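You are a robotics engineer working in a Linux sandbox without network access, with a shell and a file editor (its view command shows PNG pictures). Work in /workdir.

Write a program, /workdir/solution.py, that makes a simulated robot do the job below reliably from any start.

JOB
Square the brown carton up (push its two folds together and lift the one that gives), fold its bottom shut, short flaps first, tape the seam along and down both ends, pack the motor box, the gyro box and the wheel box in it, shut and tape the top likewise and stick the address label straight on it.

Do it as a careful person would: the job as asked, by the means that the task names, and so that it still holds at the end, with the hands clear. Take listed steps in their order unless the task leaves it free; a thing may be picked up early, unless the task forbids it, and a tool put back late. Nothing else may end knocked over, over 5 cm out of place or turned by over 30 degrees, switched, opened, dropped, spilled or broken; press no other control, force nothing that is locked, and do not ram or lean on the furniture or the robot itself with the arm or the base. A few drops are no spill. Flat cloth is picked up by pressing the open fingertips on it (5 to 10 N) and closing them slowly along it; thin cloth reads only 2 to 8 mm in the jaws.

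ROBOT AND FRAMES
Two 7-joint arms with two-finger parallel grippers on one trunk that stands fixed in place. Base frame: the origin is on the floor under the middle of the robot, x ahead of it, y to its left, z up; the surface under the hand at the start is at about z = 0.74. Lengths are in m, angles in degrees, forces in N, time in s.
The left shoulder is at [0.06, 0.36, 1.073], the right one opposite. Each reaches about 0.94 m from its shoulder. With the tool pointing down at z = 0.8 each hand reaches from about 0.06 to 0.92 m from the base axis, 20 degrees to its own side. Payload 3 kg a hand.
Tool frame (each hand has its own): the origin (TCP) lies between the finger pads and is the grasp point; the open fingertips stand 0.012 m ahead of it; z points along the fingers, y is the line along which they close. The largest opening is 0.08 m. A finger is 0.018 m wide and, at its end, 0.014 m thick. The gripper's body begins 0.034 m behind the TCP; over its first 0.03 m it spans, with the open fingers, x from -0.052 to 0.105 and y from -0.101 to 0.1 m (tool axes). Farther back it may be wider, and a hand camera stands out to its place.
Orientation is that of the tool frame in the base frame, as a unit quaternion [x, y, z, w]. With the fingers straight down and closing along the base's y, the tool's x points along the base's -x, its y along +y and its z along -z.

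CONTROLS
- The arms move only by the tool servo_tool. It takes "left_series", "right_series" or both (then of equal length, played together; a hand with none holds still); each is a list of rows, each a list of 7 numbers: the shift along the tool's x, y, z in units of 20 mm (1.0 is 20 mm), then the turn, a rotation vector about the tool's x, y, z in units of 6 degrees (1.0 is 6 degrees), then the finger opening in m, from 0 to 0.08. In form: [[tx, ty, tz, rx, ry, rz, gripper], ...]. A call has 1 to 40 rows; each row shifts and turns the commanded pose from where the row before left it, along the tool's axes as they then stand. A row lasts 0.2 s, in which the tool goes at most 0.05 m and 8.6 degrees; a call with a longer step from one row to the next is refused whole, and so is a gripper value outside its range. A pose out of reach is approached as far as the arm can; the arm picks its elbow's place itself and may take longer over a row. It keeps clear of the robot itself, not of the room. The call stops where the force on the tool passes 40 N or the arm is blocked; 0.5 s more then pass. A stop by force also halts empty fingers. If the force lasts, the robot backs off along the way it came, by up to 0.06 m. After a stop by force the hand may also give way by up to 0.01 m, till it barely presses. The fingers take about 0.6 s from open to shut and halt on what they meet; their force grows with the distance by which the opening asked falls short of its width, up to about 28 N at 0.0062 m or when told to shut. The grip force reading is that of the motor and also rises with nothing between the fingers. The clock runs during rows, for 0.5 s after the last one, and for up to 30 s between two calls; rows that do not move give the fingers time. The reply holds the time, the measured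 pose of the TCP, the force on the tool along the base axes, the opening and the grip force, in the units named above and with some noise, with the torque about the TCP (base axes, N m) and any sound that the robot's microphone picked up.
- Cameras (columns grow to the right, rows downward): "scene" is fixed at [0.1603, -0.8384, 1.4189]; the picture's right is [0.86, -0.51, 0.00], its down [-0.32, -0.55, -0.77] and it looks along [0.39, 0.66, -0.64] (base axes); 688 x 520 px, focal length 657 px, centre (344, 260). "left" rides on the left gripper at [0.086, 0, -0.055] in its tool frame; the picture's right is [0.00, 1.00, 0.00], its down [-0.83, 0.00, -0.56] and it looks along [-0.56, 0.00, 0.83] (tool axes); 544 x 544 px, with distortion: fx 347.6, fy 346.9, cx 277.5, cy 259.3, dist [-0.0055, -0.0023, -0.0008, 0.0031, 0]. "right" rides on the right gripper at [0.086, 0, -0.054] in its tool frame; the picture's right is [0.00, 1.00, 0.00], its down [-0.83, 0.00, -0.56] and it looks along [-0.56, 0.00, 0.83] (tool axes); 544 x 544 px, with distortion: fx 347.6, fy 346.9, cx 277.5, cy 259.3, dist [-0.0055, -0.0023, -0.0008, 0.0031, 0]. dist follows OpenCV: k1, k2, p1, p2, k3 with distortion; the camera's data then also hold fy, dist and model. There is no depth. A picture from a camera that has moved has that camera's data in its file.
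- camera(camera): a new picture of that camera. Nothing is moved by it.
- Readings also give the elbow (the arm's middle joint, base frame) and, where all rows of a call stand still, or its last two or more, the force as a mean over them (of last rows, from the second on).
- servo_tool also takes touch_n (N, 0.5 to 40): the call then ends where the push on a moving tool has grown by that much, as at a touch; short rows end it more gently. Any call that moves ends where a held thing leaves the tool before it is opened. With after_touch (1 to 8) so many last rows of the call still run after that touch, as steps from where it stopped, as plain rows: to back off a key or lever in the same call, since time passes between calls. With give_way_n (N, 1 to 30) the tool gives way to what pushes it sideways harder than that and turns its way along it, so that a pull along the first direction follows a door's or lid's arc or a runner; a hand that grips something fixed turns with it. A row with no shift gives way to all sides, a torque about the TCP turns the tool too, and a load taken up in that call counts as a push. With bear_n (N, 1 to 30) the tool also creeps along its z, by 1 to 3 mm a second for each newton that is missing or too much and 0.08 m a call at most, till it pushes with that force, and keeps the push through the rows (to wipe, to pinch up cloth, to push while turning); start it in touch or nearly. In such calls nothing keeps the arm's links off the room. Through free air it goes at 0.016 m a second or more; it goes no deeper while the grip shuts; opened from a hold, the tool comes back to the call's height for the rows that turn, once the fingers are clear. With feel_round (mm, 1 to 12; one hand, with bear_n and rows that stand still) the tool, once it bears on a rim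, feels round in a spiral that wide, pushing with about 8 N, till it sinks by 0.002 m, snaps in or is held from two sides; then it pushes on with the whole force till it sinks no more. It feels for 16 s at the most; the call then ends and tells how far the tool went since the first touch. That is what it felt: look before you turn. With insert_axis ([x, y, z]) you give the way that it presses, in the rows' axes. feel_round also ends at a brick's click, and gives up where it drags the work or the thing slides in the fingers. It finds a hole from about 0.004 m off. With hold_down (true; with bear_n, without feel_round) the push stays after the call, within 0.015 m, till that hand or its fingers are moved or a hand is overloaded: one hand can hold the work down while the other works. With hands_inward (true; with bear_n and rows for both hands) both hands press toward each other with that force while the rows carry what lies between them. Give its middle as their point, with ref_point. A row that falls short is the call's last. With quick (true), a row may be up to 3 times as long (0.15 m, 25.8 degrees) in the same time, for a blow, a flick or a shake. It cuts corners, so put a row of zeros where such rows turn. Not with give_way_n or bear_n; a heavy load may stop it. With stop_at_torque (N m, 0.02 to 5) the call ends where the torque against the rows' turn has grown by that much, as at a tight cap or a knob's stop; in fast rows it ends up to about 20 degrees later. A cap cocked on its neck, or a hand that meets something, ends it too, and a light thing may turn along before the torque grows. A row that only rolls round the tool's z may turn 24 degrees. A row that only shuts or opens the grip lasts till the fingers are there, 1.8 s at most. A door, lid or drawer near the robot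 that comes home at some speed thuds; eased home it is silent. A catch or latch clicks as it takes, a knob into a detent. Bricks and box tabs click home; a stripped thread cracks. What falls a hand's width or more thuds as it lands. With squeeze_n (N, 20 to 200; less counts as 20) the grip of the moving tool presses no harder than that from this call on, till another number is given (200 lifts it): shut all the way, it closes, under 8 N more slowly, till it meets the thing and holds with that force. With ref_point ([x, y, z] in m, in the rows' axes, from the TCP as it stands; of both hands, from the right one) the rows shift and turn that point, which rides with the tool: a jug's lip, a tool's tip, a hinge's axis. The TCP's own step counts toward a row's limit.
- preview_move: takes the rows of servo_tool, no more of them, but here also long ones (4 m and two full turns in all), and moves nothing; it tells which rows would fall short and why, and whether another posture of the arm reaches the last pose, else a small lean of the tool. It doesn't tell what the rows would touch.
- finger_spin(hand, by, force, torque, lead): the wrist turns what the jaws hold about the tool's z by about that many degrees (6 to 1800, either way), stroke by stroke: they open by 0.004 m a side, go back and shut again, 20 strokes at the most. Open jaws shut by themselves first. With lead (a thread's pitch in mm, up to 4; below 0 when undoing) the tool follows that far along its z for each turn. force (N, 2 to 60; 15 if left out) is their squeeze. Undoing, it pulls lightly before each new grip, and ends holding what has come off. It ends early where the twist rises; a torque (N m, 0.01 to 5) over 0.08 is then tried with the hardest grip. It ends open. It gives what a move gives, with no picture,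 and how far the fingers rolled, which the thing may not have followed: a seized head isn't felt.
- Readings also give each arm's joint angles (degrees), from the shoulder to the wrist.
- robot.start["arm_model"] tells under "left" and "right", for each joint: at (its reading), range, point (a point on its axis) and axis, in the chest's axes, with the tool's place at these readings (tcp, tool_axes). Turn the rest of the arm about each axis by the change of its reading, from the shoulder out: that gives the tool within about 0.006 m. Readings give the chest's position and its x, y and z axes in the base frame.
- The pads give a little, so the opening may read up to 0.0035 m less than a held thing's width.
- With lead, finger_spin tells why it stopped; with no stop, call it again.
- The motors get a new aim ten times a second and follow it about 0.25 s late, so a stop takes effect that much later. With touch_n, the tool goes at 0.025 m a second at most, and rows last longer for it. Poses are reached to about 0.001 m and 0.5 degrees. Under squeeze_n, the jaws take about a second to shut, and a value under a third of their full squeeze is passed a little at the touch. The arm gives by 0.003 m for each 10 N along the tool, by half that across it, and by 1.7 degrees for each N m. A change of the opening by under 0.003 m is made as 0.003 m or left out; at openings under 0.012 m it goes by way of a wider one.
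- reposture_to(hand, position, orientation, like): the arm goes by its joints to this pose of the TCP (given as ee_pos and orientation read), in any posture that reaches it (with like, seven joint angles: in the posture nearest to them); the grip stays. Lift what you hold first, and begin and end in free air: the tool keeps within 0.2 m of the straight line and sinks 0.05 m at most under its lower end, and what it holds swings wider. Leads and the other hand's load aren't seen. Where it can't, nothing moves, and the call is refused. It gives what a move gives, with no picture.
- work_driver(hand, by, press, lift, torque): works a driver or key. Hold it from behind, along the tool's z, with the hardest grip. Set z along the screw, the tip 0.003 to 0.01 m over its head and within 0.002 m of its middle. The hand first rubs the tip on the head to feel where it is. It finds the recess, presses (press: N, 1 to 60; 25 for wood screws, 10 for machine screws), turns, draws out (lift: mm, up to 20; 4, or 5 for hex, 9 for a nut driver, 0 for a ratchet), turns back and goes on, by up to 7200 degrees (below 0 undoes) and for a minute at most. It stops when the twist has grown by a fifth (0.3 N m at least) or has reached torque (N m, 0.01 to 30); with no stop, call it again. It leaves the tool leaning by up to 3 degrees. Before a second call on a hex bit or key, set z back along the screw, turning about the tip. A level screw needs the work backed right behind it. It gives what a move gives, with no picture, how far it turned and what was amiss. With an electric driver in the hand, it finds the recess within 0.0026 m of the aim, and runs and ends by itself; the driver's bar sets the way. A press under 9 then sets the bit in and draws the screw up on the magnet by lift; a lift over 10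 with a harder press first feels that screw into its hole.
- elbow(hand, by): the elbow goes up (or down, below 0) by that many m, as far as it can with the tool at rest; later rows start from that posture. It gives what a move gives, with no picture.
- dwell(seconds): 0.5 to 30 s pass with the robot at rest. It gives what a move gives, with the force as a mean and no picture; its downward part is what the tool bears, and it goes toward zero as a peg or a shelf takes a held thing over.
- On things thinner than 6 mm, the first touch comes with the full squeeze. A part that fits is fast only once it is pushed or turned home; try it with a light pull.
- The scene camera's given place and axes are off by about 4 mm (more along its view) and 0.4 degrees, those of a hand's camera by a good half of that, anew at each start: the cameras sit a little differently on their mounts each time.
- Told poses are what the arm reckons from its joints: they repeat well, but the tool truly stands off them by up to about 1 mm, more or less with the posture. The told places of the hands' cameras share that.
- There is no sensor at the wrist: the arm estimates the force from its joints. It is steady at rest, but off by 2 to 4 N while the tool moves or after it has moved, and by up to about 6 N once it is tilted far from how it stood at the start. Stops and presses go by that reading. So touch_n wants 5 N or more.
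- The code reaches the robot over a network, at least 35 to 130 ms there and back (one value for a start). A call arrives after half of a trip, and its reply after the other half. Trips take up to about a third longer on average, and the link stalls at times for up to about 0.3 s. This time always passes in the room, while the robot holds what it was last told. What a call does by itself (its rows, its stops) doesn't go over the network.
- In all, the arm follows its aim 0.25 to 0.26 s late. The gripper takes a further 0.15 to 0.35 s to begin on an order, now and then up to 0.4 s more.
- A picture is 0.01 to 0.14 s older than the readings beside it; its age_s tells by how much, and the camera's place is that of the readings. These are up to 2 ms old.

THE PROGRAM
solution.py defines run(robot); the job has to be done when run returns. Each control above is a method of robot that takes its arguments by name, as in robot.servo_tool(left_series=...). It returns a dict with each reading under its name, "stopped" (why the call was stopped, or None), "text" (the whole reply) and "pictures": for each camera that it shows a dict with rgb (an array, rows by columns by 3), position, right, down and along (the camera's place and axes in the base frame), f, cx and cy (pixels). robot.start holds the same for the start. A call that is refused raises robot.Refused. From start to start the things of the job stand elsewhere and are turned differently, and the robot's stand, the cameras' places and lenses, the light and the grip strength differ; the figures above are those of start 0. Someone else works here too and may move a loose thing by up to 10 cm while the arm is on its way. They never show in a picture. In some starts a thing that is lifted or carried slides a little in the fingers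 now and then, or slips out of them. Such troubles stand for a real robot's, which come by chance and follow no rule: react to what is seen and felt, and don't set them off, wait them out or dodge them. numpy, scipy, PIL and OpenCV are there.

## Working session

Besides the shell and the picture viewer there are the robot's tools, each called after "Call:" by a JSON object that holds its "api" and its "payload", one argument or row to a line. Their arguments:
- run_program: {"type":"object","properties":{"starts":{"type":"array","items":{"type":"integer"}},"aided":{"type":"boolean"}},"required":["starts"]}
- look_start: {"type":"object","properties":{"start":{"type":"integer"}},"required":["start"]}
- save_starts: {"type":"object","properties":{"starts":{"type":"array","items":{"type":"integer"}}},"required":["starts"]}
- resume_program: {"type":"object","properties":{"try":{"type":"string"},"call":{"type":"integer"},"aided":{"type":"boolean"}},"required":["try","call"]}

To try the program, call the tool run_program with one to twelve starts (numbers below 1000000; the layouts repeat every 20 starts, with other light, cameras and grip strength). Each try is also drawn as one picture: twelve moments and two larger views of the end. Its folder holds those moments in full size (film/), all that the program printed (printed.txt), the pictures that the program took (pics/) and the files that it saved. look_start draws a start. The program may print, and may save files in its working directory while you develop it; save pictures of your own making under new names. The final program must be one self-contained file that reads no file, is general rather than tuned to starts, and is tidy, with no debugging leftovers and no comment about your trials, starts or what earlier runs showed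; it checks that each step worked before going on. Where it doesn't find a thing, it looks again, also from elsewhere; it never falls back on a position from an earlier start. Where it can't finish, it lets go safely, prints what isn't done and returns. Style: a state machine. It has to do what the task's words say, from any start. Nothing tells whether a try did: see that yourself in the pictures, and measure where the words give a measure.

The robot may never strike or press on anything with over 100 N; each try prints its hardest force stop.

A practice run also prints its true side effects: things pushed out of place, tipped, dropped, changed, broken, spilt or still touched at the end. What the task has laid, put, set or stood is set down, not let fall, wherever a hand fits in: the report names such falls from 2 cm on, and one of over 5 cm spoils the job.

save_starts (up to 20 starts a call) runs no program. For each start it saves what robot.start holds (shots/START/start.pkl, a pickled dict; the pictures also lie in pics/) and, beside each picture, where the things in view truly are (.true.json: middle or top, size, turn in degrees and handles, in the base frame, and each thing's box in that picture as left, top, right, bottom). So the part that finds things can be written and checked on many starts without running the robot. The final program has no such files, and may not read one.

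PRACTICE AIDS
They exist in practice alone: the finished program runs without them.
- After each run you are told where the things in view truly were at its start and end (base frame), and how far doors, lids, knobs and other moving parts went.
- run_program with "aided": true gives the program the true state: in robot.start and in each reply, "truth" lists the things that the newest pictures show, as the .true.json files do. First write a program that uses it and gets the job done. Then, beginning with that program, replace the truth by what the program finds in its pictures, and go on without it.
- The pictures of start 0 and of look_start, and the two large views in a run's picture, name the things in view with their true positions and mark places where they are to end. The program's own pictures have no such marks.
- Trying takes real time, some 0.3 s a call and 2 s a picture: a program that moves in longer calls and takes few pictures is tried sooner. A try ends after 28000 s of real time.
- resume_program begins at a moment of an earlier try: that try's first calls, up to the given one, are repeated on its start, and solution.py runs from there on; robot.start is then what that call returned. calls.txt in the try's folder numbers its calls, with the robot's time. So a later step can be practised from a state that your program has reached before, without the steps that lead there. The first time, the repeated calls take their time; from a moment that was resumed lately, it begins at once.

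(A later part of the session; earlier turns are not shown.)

Call:
{"api": "resume_program", "payload": {
  "try": "088_start59",
  "call": 179,
  "aided": true
}}

```text
start 59: the program ran to its end; ended at 377 s after 5 calls; force stops 0; side effects: parcel back bottom is still touched; parcel front bottom is still touched; picture: runs/092_start59/film.png
truly, at the start (base frame, m): motor box middle [0.37, 0.043, 0.758], turned 42.0 degrees; brown carton inside top [0.478, -0.194, 0.811], turned -22.0 degrees; gyro box middle [0.385, 0.213, 0.753], turned 41.0 degrees; wheel box middle [0.511, 0.178, 0.755], turned -134.0 degrees; address label middle [0.553, 0.053, 0.815], turned -109.0 degrees; brown carton back bottom flap middle [0.588, -0.283, 0.75], turned to 0.0 degrees (shut 90.0, open 0.0); red tape gun middle [0.548, -0.417, 0.769], turned 18.0 degrees; brown carton back wall middle [0.618, -0.21, 0.75], turned to 178.0 degrees (shut 90.0, open 0.0); brown carton front bottom flap middle [0.463, -0.232, 0.742], turned to 0.0 degrees (shut 90.0, open 0.0); brown carton back top flap middle [0.648, -0.136, 0.75], turned to 0.0 degrees (shut 90.0, open 0.0); brown carton left bottom flap middle [0.439, -0.218, 0.748], turned to 0.0 degrees (shut 90.0, open 0.0); brown carton left wall middle [0.467, -0.148, 0.748], turned to 2.0 degrees (shut 90.0, open 0.0); label feeder middle [0.589, 0.04, 0.777], turned -109.0 degrees; brown carton front top flap middle [0.523, -0.085, 0.742], turned to 0.0 degrees (shut 90.0, open 0.0); brown carton left top flap middle [0.496, -0.078, 0.748], turned to 0.0 degrees (shut 90.0, open 0.0); carton leaflet middle [0.866, -0.115, 0.873], turned -85.0 degrees
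truly, at the end (base frame, m): brown carton middle [0.496, -0.069, 0.853], turned -165.0 degrees; motor box middle [0.429, 0.1, 0.758], turned 27.0 degrees; brown carton inside top [0.513, -0.136, 0.892], turned -165.0 degrees; gyro box middle [0.385, 0.213, 0.753], turned 41.0 degrees; wheel box middle [0.511, 0.178, 0.755], turned -124.0 degrees; address label middle [0.553, 0.053, 0.815], turned -109.0 degrees; brown carton right bottom flap middle [0.45, -0.155, 0.893], turned to 91.1 degrees (shut 90.0, open 0.0); brown carton back bottom flap middle [0.516, -0.172, 0.9], turned to 86.3 degrees (shut 90.0, open 0.0); brown carton right wall middle [0.416, -0.162, 0.853], turned to 87.1 degrees (shut 90.0, open 0.0); brown carton front bottom flap middle [0.504, -0.103, 0.899], turned to 86.9 degrees (shut 90.0, open 0.0); brown carton back wall middle [0.524, -0.205, 0.853], turned to 92.9 degrees (shut 90.0, open 0.0); brown carton left bottom flap middle [0.57, -0.12, 0.892], turned to 92.4 degrees (shut 90.0, open 0.0); brown carton right top flap middle [0.416, -0.162, 0.778], turned to -0.0 degrees (shut 90.0, open 0.0); brown carton back top flap middle [0.524, -0.204, 0.774], turned to 2.1 degrees (shut 90.0, open 0.0); brown carton left wall middle [0.604, -0.113, 0.853], turned to 87.1 degrees (shut 90.0, open 0.0); brown carton front top flap middle [0.496, -0.069, 0.774], turned to -0.3 degrees (shut 90.0, open 0.0)
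truly, parts that move: brown carton back bottom flap turns from 90 (shut) to 0 (open) degrees: 0 at the start, 0 to 90.4 on the way, 86.3 at the end; brown carton back wall turns from 90 (shut) to 0 (open) degrees: 178 at the start, 92.9 to 178 on the way, 92.9 at the end; brown carton front bottom flap turns from 90 (shut) to 0 (open) degrees: 0 at the start, 0 to 90.4 on the way, 86.9 at the end; brown carton back top flap turns from 90 (shut) to 0 (open) degrees: 0 at the start, 0 to 2.1 on the way, 2.1 at the end; brown carton left bottom flap turns from 90 (shut) to 0 (open) degrees: 0 at the start, 0 to 92.4 on the way, 92.4 at the end; brown carton left wall turns from 90 (shut) to 0 (open) degrees: 2 at the start, 2 to 87.1 on the way, 87.1 at the end; brown carton front top flap turns from 90 (shut) to 0 (open) degrees: 0 at the start, -0.3 to 0 on the way, -0.3 at the end; brown carton left top flap turns from 90 (shut) to 0 (open) degrees: 0 at the start, 0 to 0 on the way, 0 at the end
```

```bash
cd /workdir; cat runs/092_start59/log.txt | cut -c1-150
```

```text
resumed /workdir/runs/088_start59/ck_179_tape.pkl
   STOP 180 stopped in row 10 (right hand): the held thing left the tool; the commanded pose is now the measured one
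   SOUND 180 ['thud']
tape: a thing has slipped out of the fingers
  183 t=376  l[0.452 -0.155 0.917] F[-3 1 8] g59.8 j4=122| r[0.521 -0.444 1.056] F[-0 -0 -1] g0.0 j4=135| thud  bbf=86.3 btf=2.1 fbf=86.9 lbf=92.4 lw=
      l [ 48  22   1 122 -50  10  62] elbow [0.19 0.21 1.33]
      r [-44 -15  32 135  10  58 -36] elbow [ 0.08 -0.32  1.4 ]
== put_gun_back call 184 t=377
end 184 377.1 not done: ['tape the bottom', 'pack the motor box', 'pack the gyro box', 'pack the wheel box', 'fold the top shut', 'tape the top', 'sti
```

```bash
cd /workdir; wc -c src/*; cat src/a_base.py src/b_arms.py src/c_moves.py
```

```text
 4327 src/a_base.py
10241 src/b_arms.py
 9772 src/c_moves.py
18701 src/d_eyes.py
15571 src/e_room.py
31339 src/f_job.py
89951 total
"""Square, shut, tape, pack, close and label a carton with two arms."""

import math
import re
from collections import Counter
from contextlib import contextmanager, suppress
from functools import partial
from typing import NamedTuple

import cv2
import numpy as np
from scipy.optimize import least_squares, minimize
from scipy.spatial.transform import Rotation

# ---------------------------------------------------------------- geometry

X, Y, Z = np.eye(3)
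ORIGIN = np.zeros(3)


def vec(*values):
    return np.array(values, float)


def unit(v):
    return v / np.linalg.norm(v)


def sin(degrees):
    return math.sin(math.radians(degrees))


def cos(degrees):
    return math.cos(math.radians(degrees))


def wrap(degrees, period=360):
    """The equal angle nearest to zero."""
    return (degrees + period / 2) % period - period / 2


def heading(v):
    return math.degrees(math.atan2(v[1], v[0]))


def ramp(value, low, high):
    """0 at low, 1 at high."""
    return np.clip((value - low) / (high - low), 0, 1)


def span(start, stop, step):
    """Values after start, up to stop, at most step apart."""
    count = max(1, math.ceil(abs(stop - start) / step - 1e-9))
    return np.linspace(start, stop, count + 1)[1:]


def turned(axis, degrees):
    return cv2.Rodrigues(axis * math.radians(degrees))[0]


def axes(z, x):
    """The orientation with that z axis and its x axis nearest to x."""
    z = unit(z)
    x = unit(x - z * (x @ z))
    return np.column_stack([x, np.cross(z, x), z])


class Pose(NamedTuple):
    p: np.ndarray
    R: np.ndarray

    def __call__(self, points):
        return self.p + np.asarray(points) @ self.R.T

    def __matmul__(self, other):
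        return Pose(self(other.p), self.R @ other.R)

    def inverse(self):
        return Pose(-self.p @ self.R, self.R.T)

    def shifted(self, shift):
        return Pose(self.p + shift, self.R)

    def blend(self, other, share):
        turn = Rotation.from_matrix(self.R.T @ other.R).as_rotvec()
        return Pose(self.p + share * (other.p - self.p), self.R @ cv2.Rodrigues(share * turn)[0])

    def angle_to(self, other):
        return math.degrees(math.acos(np.clip((np.trace(self.R.T @ other.R) - 1) / 2, -1, 1)))

    @property
    def yaw(self):
        return heading(self.R[:, 0])


def place(x, y, z, yaw=0.0):
    return Pose(vec(x, y, z), turned(Z, yaw))


def twist(axis, degrees):
    return Pose(ORIGIN, turned(axis, degrees))


def apart(a, b):
    return np.linalg.norm((a.p - b.p)[:2])


def corners(low, high):
    return np.stack(np.meshgrid(*zip(low, high)), -1).reshape(-1, 3)


def circle(radius, count=48):
    return np.array([vec(radius * cos(angle), radius * sin(angle), 0) for angle in np.arange(count) * 360 / count])


def put(own, point, R):
    """The pose with orientation R whose own point lies at point."""
    return Pose(point - R @ own, R)


# ---------------------------------------------------------------- the things

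TABLE = 0.74

# The carton's frame lies in the middle of its walls, x along the seam, z toward the end in work.
LENGTH, WIDTH = 0.095, 0.0675  # half of the inside
BOARD = 0.0035
FLAP = 0.067
SHORT_HINGE, LONG_HINGE, LID = 0.0415, 0.0455, 0.0465
ON_SIDE, ON_FLAPS, ON_BOTTOM = TABLE + 0.071, TABLE + 0.113, TABLE + LID  # heights of that middle
FLAT_LENGTH, FLAT_WIDTH = LENGTH + WIDTH, 0.1115

BOXES = {"motor box": vec(0.068, 0.048, 0.036), "gyro box": vec(0.060, 0.042, 0.026),
         "wheel box": vec(0.086, 0.045, 0.030)}

# The gun's frame lies in its handle, x toward the roller, y toward the roll.
GUN_HEIGHT = TABLE + 0.029
HANDLE = corners((-0.1, -0.011, -0.012), (0.03, 0.011, 0.012))
ROLLER = vec(0.194, -0.033, 0)
ROLL, ROLL_RADIUS = vec(0.0875, 0.0265, 0), 0.055
TAIL = 0.052  # of tape down each end

LEAFLET_LEAN = 36


class Trouble(Exception):
    """A step did not go as it should."""


class OutOfReach(Trouble):
    """A hand fell short of a pose."""

    def __str__(self):
        return f"the {self.args[0]} hand fell short"


class Lost(Trouble):
    """A thing has slipped out of the hands."""


class Unseen(Trouble):
    """A thing was not found in the pictures."""

    def __str__(self):
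        return f"the {self.args[0]} was not found"


def expect(condition, trouble, kind=Trouble):
    if not condition:
        raise kind(trouble)


# ---------------------------------------------------------------- the arms

HANDS = LEFT, RIGHT = "left", "right"
SIDE = {LEFT: 1, RIGHT: -1}
SHOULDER = {hand: vec(0.06, 0.36 * SIDE[hand], 1.073) for hand in HANDS}
DOWN = axes(-Z, -X)
WRIST_MIDDLE = -45
CLEAR_HEIGHT = 1.04
PARK = {LEFT: Pose(vec(0.44, 0.24, 1.08), DOWN), RIGHT: Pose(vec(0.44, -0.52, 1.08), DOWN)}
PARK_JOINTS = {LEFT: [18, -25, 0, 145, 0, 60, 18], RIGHT: [-23, -23, 0, 143, 0, 60, -23]}
ELBOW_OUT = [-38, 36, 58, 96, -15, 80, -78]  # of the right arm, so that the left hand can work beside its forearm
WRIST_ACROSS = [45, 0, 0, 140, 115, 30, -135]  # of the left arm, so that its hand can point to the right


def hand_parts(opening):
    """Boxes that outline a hand: fingers, palm, motor, camera and wrist."""
    return [((-0.009, opening / 2, -0.034), (0.009, opening / 2 + 0.015, 0.012)),
            ((-0.009, -opening / 2 - 0.015, -0.034), (0.009, -opening / 2, 0.012)),
            ((-0.019, -0.102, -0.15), (0.019, 0.102, -0.036)),
            ((-0.052, -0.016, -0.078), (-0.026, 0.016, -0.034)),
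            ((0.067, -0.013, -0.075), (0.105, 0.013, -0.036)),
            ((-0.042, -0.042, -0.26), (0.042, 0.042, -0.1))]


def lean_and_spin(R):
    """Splits an orientation into a lean from the vertical and a spin from DOWN."""
    axis = np.cross(-Z, R[:, 2])
    size = np.linalg.norm(axis)
    lean = axis / size * math.atan2(size, -R[2, 2]) if size > 1e-9 else ORIGIN
    return lean, heading(-cv2.Rodrigues(-lean)[0] @ R[:, 0])


def wrist_angle(hand, pose, near=WRIST_MIDDLE):
    """About what the last joint reads at that pose, and the spin that goes with it."""
    bearing = heading(pose.p - SHOULDER[hand])
    angle = near + wrap(SIDE[hand] * (lean_and_spin(pose.R)[1] - bearing) - near)
    return angle, bearing + SIDE[hand] * angle


def within_reach(hand, pose):
    """That pose, drawn in or out if the arm would be stretched or folded up."""
    arm = pose(-0.23 * Z) - SHOULDER[hand]
    out, limits = math.hypot(*arm[:2]), np.sqrt(np.maximum(vec(0.3, 0.76) ** 2 - arm[2] ** 2, 0))
    return pose.shifted((np.clip(out, *limits) - out) * unit(arm * (X + Y)))


class Arms:
    """Moves the hands through poses given in the base frame."""

    def __init__(self, robot):
        self.robot = robot
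        self.reading = robot.start
        self.aim = {hand: self.pose(hand) for hand in HANDS}
        self.opening = {hand: float(np.clip(self.gap(hand), 0, 0.08)) for hand in HANDS}
        self.heard = ""
        self.trail = []

    def pose(self, hand):
        turn = Rotation.from_quat(self.reading[hand + "_orientation"])
        return Pose(vec(*self.reading[hand + "_ee_pos"]), turn.as_matrix())

    def gap(self, hand):
        return self.reading[hand + "_finger_gap"]

    def holds(self, hand):
        """Whether the shut fingers are kept apart by something thick."""
        return self.opening[hand] == 0 and self.gap(hand) > 0.012

    def squeeze(self):
        """By how much a thing between the hands keeps them farther apart than they were told to be."""
        return np.linalg.norm(self.pose(LEFT).p - self.pose(RIGHT).p) - np.linalg.norm(self.aim[LEFT].p - self.aim[RIGHT].p)

    def order(self, control, **arguments):
        try:
            self.reading = getattr(self.robot, control)(**arguments)
        except self.robot.Refused as refusal:
            raise Trouble(f"the robot refused: {refusal}") from None
        self.heard += " ".join(str(value) for key, value in self.reading.items() if "heard" in key)

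    def dwell(self, seconds):
        self.order("dwell", seconds=seconds)

    def settle(self, hands=HANDS):
        """Takes the measured poses for the commanded ones."""
        for hand in hands:
            self.aim[hand] = self.pose(hand)

    def rows(self, hand, poses):
        rows, last = [], self.aim[hand]
        for pose in poses:
            step = last.inverse() @ pose
            turn = Rotation.from_matrix(step.R).as_rotvec(degrees=True)
            rows.append([*map(float, step.p / 0.02), *map(float, turn / 6), self.opening[hand]])
            last = pose
        return rows

    def play(self, paths, **options):
        """One row for each pose. Tells whether a touch that was asked for ended it."""
        count = len(next(iter(paths.values())))
        for first in range(0, count, 40):
            part = {hand: path[first:first + 40] for hand, path in paths.items()}
            holding = [hand for hand in part if self.holds(hand)]
            self.order("servo_tool", **{hand + "_series": self.rows(hand, path) for hand, path in part.items()}, **options)
            stopped = self.reading["stopped"] or ""
            row = re.search(r"row (\d+)", stopped)
            gone = int(row[1]) - 1 if row else 40
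            self.trail.append(({hand: [self.aim[hand], *path[:gone]] for hand, path in part.items()}, dict(self.opening)))
            self.aim.update({hand: path[-1] for hand, path in part.items()})
            touched = "touch_n" in options and "force on the tool" in stopped
            short = [hand for hand in part if hand + " hand out of reach" in self.reading["text"]]
            if stopped or short:
                self.settle(HANDS if stopped and "changed by" not in stopped else part)
            expect(all(map(self.holds, holding)), "a thing has slipped out of the fingers", Lost)
            if touched:
                return True
            expect(not stopped, "a move was " + stopped.split(";")[0].split(" (the")[0])
            if short:
                raise OutOfReach(short[0])
        return False

    def move(self, ways, opening=None, step=0.04, turn=8, **options):
        """Straight lines from pose to pose; with two hands, their poses are reached together."""
        if opening is not None:
            self.opening.update({hand: float(opening) for hand in ways})
        paths = {hand: [] for hand in ways}
        now = {hand: self.aim[hand] for hand in ways}
        for goals in zip(*ways.values()):
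            goals = dict(zip(ways, goals))
            size = max(max(np.linalg.norm(goal.p - now[hand].p) / step, goal.angle_to(now[hand]) / turn)
                       for hand, goal in goals.items())
            for hand, goal in goals.items():
                paths[hand] += [now[hand].blend(goal, share) for share in span(0, 1, 1 / max(size, 1))]
            now = goals
        return self.play(paths, **options)

    def shift(self, hands, by, **options):
        return self.move({hand: [self.aim[hand].shifted(by)] for hand in hands}, **options)

    def grip(self, hand, opening):
        self.opening[hand] = float(opening)
        self.order("servo_tool", **{hand + "_series": self.rows(hand, [self.aim[hand]])})
        self.trail.append(({hand: [self.aim[hand]]}, dict(self.opening)))

    @contextmanager
    def undone_on_trouble(self):
        """If something goes wrong within, the hands go back the way they came, and so put back what they hold."""
        self.trail = []
        try:
            yield
        except Lost:
            raise
        except Trouble:
            for ways, openings in self.trail[::-1]:
                for hand in ways:
                    if self.opening[hand] != openings[hand]:
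                        self.grip(hand, openings[hand])
                self.move({hand: way[::-1] for hand, way in ways.items()}, step=0.02, turn=8.5)
            raise

    def flight(self, hand, goal, height):
        """Up, over and down, turning the way that the wrist allows."""
        start = self.aim[hand]
        spins = (wrist_angle(hand, start, self.reading[hand + "_joint angles"][6])[1],
                 wrist_angle(hand, goal)[1])
        leans = lean_and_spin(start.R)[0], lean_and_spin(goal.R)[0]
        ends = [pose.shifted(Z * max(0, height - pose.p[2])) for pose in (start, goal)]
        size = max(np.linalg.norm(ends[1].p - ends[0].p) / 0.045,
                   math.hypot(spins[1] - spins[0], math.degrees(np.linalg.norm(leans[1] - leans[0]))) / 7.5)
        over = [Pose(ends[0].p + share * (ends[1].p - ends[0].p),
                     cv2.Rodrigues(leans[0] + share * (leans[1] - leans[0]))[0]
                     @ turned(Z, spins[0] + share * (spins[1] - spins[0])) @ DOWN)
                for share in span(0, 1, 1 / max(size, 1))]
        return [ends[0]], over, [goal]

    def fly(self, goals, opening, height):
        ways = {hand: [] for hand in goals}
        for legs in zip(*(self.flight(hand, goal, height) for hand, goal in goals.items())):
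            count = max(map(len, legs))
            for hand, leg in zip(goals, legs):
                ways[hand] += leg + leg[-1:] * (count - len(leg))
        pace = 0.55 if any(map(self.holds, goals)) else 1
        self.move(ways, opening=opening, step=0.048 * pace, turn=8.4 * pace)

    def travel(self, goals, opening=None, height=CLEAR_HEIGHT):
        """Takes hands through free air, above that height; an arm that falls short draws back and starts anew."""
        try:
            self.fly(goals, opening, height)
        except OutOfReach as short:
            hand, = short.args
            if "other arm" in self.reading["text"]:
                self.shift([hand], 0.1 * SIDE[hand] * Y)
            else:
                self.reposture(hand, PARK[hand], PARK_JOINTS[hand])
            self.fly(goals, opening, height)

    def reposture(self, hand, pose, joints):
        """Takes a hand to that pose, with the arm's joints about at those angles."""
        self.order("reposture_to", hand=hand, position=pose.p.tolist(), like=joints,
                   orientation=Rotation.from_matrix(pose.R).as_quat().tolist())
        if self.reading["stopped"]:
            self.settle()
            raise Trouble(f"the {hand} arm was stopped while it changed its posture")
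        self.aim[hand] = pose

    def park(self, hands=HANDS):
        """Takes the hands out of the way, and elbows that have wandered back to their usual places."""
        self.travel({hand: PARK[hand] for hand in hands})
        for hand in hands:
            if np.abs(vec(*self.reading[hand + "_joint angles"]) - PARK_JOINTS[hand]).max() > 15:
                self.reposture(hand, PARK[hand], PARK_JOINTS[hand])

# ---------------------------------------------------------------- where the hands go
# Each function gives hand poses in the frame of the thing that is worked on.

NEAR_EDGE, FAR_EDGE = vec(0.009, 0, 0.012), vec(-0.009, 0, 0.012)  # of the fingertips, as from the camera
GUN_GRIP = Pose(0.017 * X, np.diag([-1.0, 1, -1]))
CLAMP_OPENING, HOLD_OPENING, SHORT_OPENING = 0.03, 0.042, 0.055
GRASP_SLACK = 0.02  # by which the jaws are wider than a box
FAR_LEAN = 15  # of the gun at the carton's far end


def leaning(push, degrees, camera):
    """Fingers down and tipped toward push; camera tells the side on which the camera rides."""
    return axes(push * sin(degrees) - Z * cos(degrees), camera)


def at(frame, beats):
    """Turns a list of {hand: pose in that frame} into {hand: list of poses in the base frame}."""
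    return {hand: [frame @ beat[hand] for beat in beats] for hand in beats[0]}


def backstop(rise=0.0):
    """The left fingertips behind the flat carton's left fold."""
    return put(FAR_EDGE, vec(-FLAT_LENGTH - 0.0075, 0, rise), leaning(X, 5, -X))


def at_fold(x, z):
    """The right fingertips at the flat carton's right fold."""
    return put(NEAR_EDGE, vec(x, 0, z), leaning(-X, 20, -X))


def at_both_folds():
    return {LEFT: backstop(0.007), RIGHT: at_fold(FLAT_LENGTH + 0.01, 0.0082)}


def opening_arc(angle):
    """Where the right fold is led while the walls stand at that angle, and how the backstop rises.

    Past the ride angle the left wall leans on the left hand's body, and the carton slides away from it.
    """
    ride, arm = 49.7, 0.0625
    leaned = max(angle, ride)
    x = 0.138 + 2 * WIDTH * (cos(angle) - 1) + np.interp(angle, (10, 30), (0, 0.008)) + arm * (cos(ride) - cos(leaned))
    z = 0.0082 + 2 * WIDTH * (sin(angle) - 0.035) - np.interp(angle, (50, 60), (0, 0.002))
    return x, z, arm * (sin(leaned) - sin(ride))


def on_top_wall(angle, rise):
    """The left fingertips on the upper wall, while the end walls stand at that angle."""
    return backstop(rise + 2 * WIDTH * sin(angle) + 0.004).shifted((0.078 + 2 * WIDTH * cos(angle)) * X)


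def tube_hold(gap, rise=0.0):
    """Both hands from above on the end walls of the squared tube, which lies with its top flaps toward y.

    They are rolled, so that the two fingertips of each bear at different heights and keep the walls upright.
    """
    reach = LENGTH + BOARD + gap
    return {LEFT: put(FAR_EDGE, vec(-reach, 0, 0.044 + rise), turned(X, 20) @ leaning(X, 22, -X)),
            RIGHT: put(NEAR_EDGE, vec(reach, 0, 0.044 + rise), turned(X, -20) @ leaning(-X, 22, -X))}


def tube_clamp(gap):
    """Both hands from the sides on the tube's end walls, rolled so that they can tip it a quarter turn."""
    down = Y * sin(55) - Z * cos(55)
    return {hand: put(NEAR_EDGE, vec(0, -0.018, 0.038) - inward * (LENGTH + BOARD + gap),
                      axes(inward * cos(18) + down * sin(18), inward))
            for hand, inward in ((LEFT, X), (RIGHT, -X))}


def flap_pinch(rise=0.0):
    """The right hand astride the upright right long flap."""
    return Pose(vec(0, -WIDTH - BOARD / 2, LONG_HINGE + FLAP - 0.016 + rise), DOWN)


def on_short_flaps(inside, height):
    """Each hand astride an end wall, its inner fingertip that far inside and above the hinge."""
    beat = {}
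    for hand, inward in ((LEFT, X), (RIGHT, -X)):
        R = leaning(inward, 18, SIDE[hand] * Y) @ turned(Y, -18)
        finger = vec(0, math.copysign(SHORT_OPENING / 2, R[:, 1] @ inward), 0.012)
        beat[hand] = put(finger, inward * (inside - LENGTH) + Z * (SHORT_HINGE + height), R)
    return beat


def on_long_flaps(angle, rise=0.0, out=0.0):
    """The fingertips on the outside of the long flaps, folded in by that angle."""
    beat = {}
    for hand in HANDS:
        inward = -SIDE[hand] * Y
        R = leaning(inward, 22, -inward)
        along, face = inward * sin(angle) + Z * cos(angle), Z * sin(angle) - inward * cos(angle)
        reach = FLAP * along + 0.019 * R[:, 2] if angle < -22 else 0.048 * along
        point = -inward * (WIDTH + out) + Z * (LONG_HINGE + rise) + reach + BOARD * face - SIDE[hand] * 0.02 * X
        beat[hand] = put(FAR_EDGE, point, R)
    return beat


def in_long_flaps(angle, rise=0.0):
    """The fingertips on the inside of the long flaps, folded in by that angle."""
    beat = {}
    for hand in HANDS:
        inward = -SIDE[hand] * Y
        point = (-inward * WIDTH + Z * (LONG_HINGE + rise) - SIDE[hand] * 0.02 * X
                 + 0.05 * (inward * sin(angle) + Z * cos(angle)))
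        beat[hand] = put(NEAR_EDGE, point, leaning(inward, 20, -inward))
    return beat


def on_both_short_flaps(rise):
    """The left fingertips on both short flaps, out of the right long flap's sweep."""
    return put(NEAR_EDGE, vec(0, 0.04, SHORT_HINGE + rise), leaning(-Y, 12, Y))


def box_grip(size, rise=0.0):
    """A hand on the box's upper rim, a little toward the end at which its camera rides."""
    return Pose(vec(-0.014, 0, size[2] / 2 + 0.003 + rise), DOWN)


def box_touches(size):
    """The ways to set both fingertips on a box, as far apart as its top allows: each with its opening."""
    top = (TABLE + size[2]) * Z
    for spin in range(0, 360, 30):
        room = min((size[0] - 0.018) / max(abs(sin(spin)), 0.1), (size[1] - 0.018) / max(abs(cos(spin)), 0.1))
        for touch in (put(0.012 * Z, top, DOWN), put(NEAR_EDGE, top, leaning(X, 18, -X))):
            yield twist(Z, spin) @ touch, room - 0.014


def in_carton(end, height):
    """A hand between the short flaps, toward that end (1 is far, -1 near), its camera toward the other."""
    return Pose(vec(0.029 * end, 0, height), axes(-Z, -end * X))


def across_seam(rise):
    """The left fingertips on both long flaps, near the robot's end, the wrist away from the right arm."""
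    push = vec(cos(50), -sin(50), 0)
    return put(NEAR_EDGE, vec(-0.06, 0, LID + rise), leaning(push, 30, -push))


def across_far_end(rise):
    """The right fingertips on both long flaps alike, so that they don't turn the carton."""
    return put(NEAR_EDGE, vec(0.07, 0, LID + rise), leaning(-X, 30, -X))


def beside_seam(rise):
    """The left fingertips on the left edge of the lid, out of the gun's way."""
    return put(NEAR_EDGE, vec(-0.01, 0.058, LID + rise), leaning(-Y, 30, Y))


def gun_at(x, z, lean, skew=0.0):
    """The gun with its roller there, running toward the robot, its handle leaning back by that angle.

    The farther it leans, the more of the skew turns it to the left, about the roller's right end.
    """
    nose, roll = -Z * cos(lean) - X * sin(lean), X * cos(lean) - Z * sin(lean)
    R = turned(Z, skew * ramp(lean, -10, -45)) @ np.column_stack([nose, roll, np.cross(nose, roll)])
    return put(ROLLER + 0.025 * Z, vec(x, -0.025, z), R)


def close_stations(*stations):
    """Stations of (x, z, lean) on the way through those, close enough to keep the roller on its line."""
    found = []
    for start, stop in zip(stations, stations[1:]):
        start, stop = vec(*start), vec(*stop)
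        size = max(math.hypot(*(stop - start)[:2]) / 0.007, abs(stop[2] - start[2]) / 3, 1)
        found += [start + share * (stop - start) for share in span(0, 1, 1 / size)]
    return found


def side_clamp(lean, gap):
    """Both hands on the long walls of the carton standing upright, leaning from above by that angle.

    With a lean below 0 they lean from below, and the fingertips' other edge bears.
    """
    beat = {}
    for hand in HANDS:
        inward = -SIDE[hand] * Y
        R = axes(inward * cos(lean) - Z * sin(lean), Z)
        edge, height = (NEAR_EDGE, 0.022) if lean >= 0 else (FAR_EDGE, 0.004)
        beat[hand] = put(edge, height * Z - inward * (WIDTH + BOARD + gap), R)
    return beat


CAMERA = Pose(vec(0.086, 0, -0.055), Rotation.from_matrix(
    np.column_stack([Y, vec(-0.828, 0, -0.561), vec(-0.561, 0, 0.828)])).as_matrix())


def viewpoint(target, bearing, elevation, distance):
    """The hand whose camera sees the target from that bearing, clear of its own fingers."""
    back = vec(cos(bearing), sin(bearing), 0)
    eye = target + distance * (back * cos(elevation) + Z * sin(elevation))
    along = -back * cos(elevation - 8) - Z * sin(elevation - 8)
    return Pose(eye, axes(along, np.cross(back, Z))) @ CAMERA.inverse()


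def on_label(x, z, pitch):
    """The left hand holding the label by the end from which the frame's x runs."""
    return Pose(vec(x, 0, z), axes(X * cos(pitch) - Z * sin(pitch), Y))


def label_press(x, z, lean=0):
    """The right fingertips side by side on the label, leaning away from the left hand."""
    return put(NEAR_EDGE if lean else 0.012 * Z, vec(x, 0, z), leaning(-X, lean, X))


def above(point, attempt=0):
    """A viewpoint over that point of the table; each further attempt looks from elsewhere."""
    bearing, elevation = ((180, 76), (150, 68), (210, 68))[attempt % 3]
    return viewpoint(vec(np.clip(point[0], 0.42, 0.7), point[1], TABLE), bearing, elevation, 0.42)


def around(pose, attempt=0):
    """Viewpoints for both hands, across opposite corners of the carton."""
    bearing = 65 + wrap(pose.yaw - 15, 90) + (0, -18, 18)[attempt % 3]
    return {hand: viewpoint(pose.p, bearing - 180 * (hand == RIGHT), 48, 0.33 + 0.03 * (attempt > 0)) for hand in HANDS}


def from_the_right(pose):
    """A viewpoint for the right hand while the left one is at the carton."""
    return viewpoint(pose.p, pose.yaw - 80, 50, 0.33)


def facing_ends(pose, attempt=0):
    """Viewpoints from which the left hand sees the carton's lid and far end, the right hand its lid and near end."""
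    bearing = pose.yaw + (36, 28, 44)[attempt % 3]
    return {hand: viewpoint(pose.p, bearing - 180 * (hand == RIGHT), 42, 0.37) for hand in HANDS}
```

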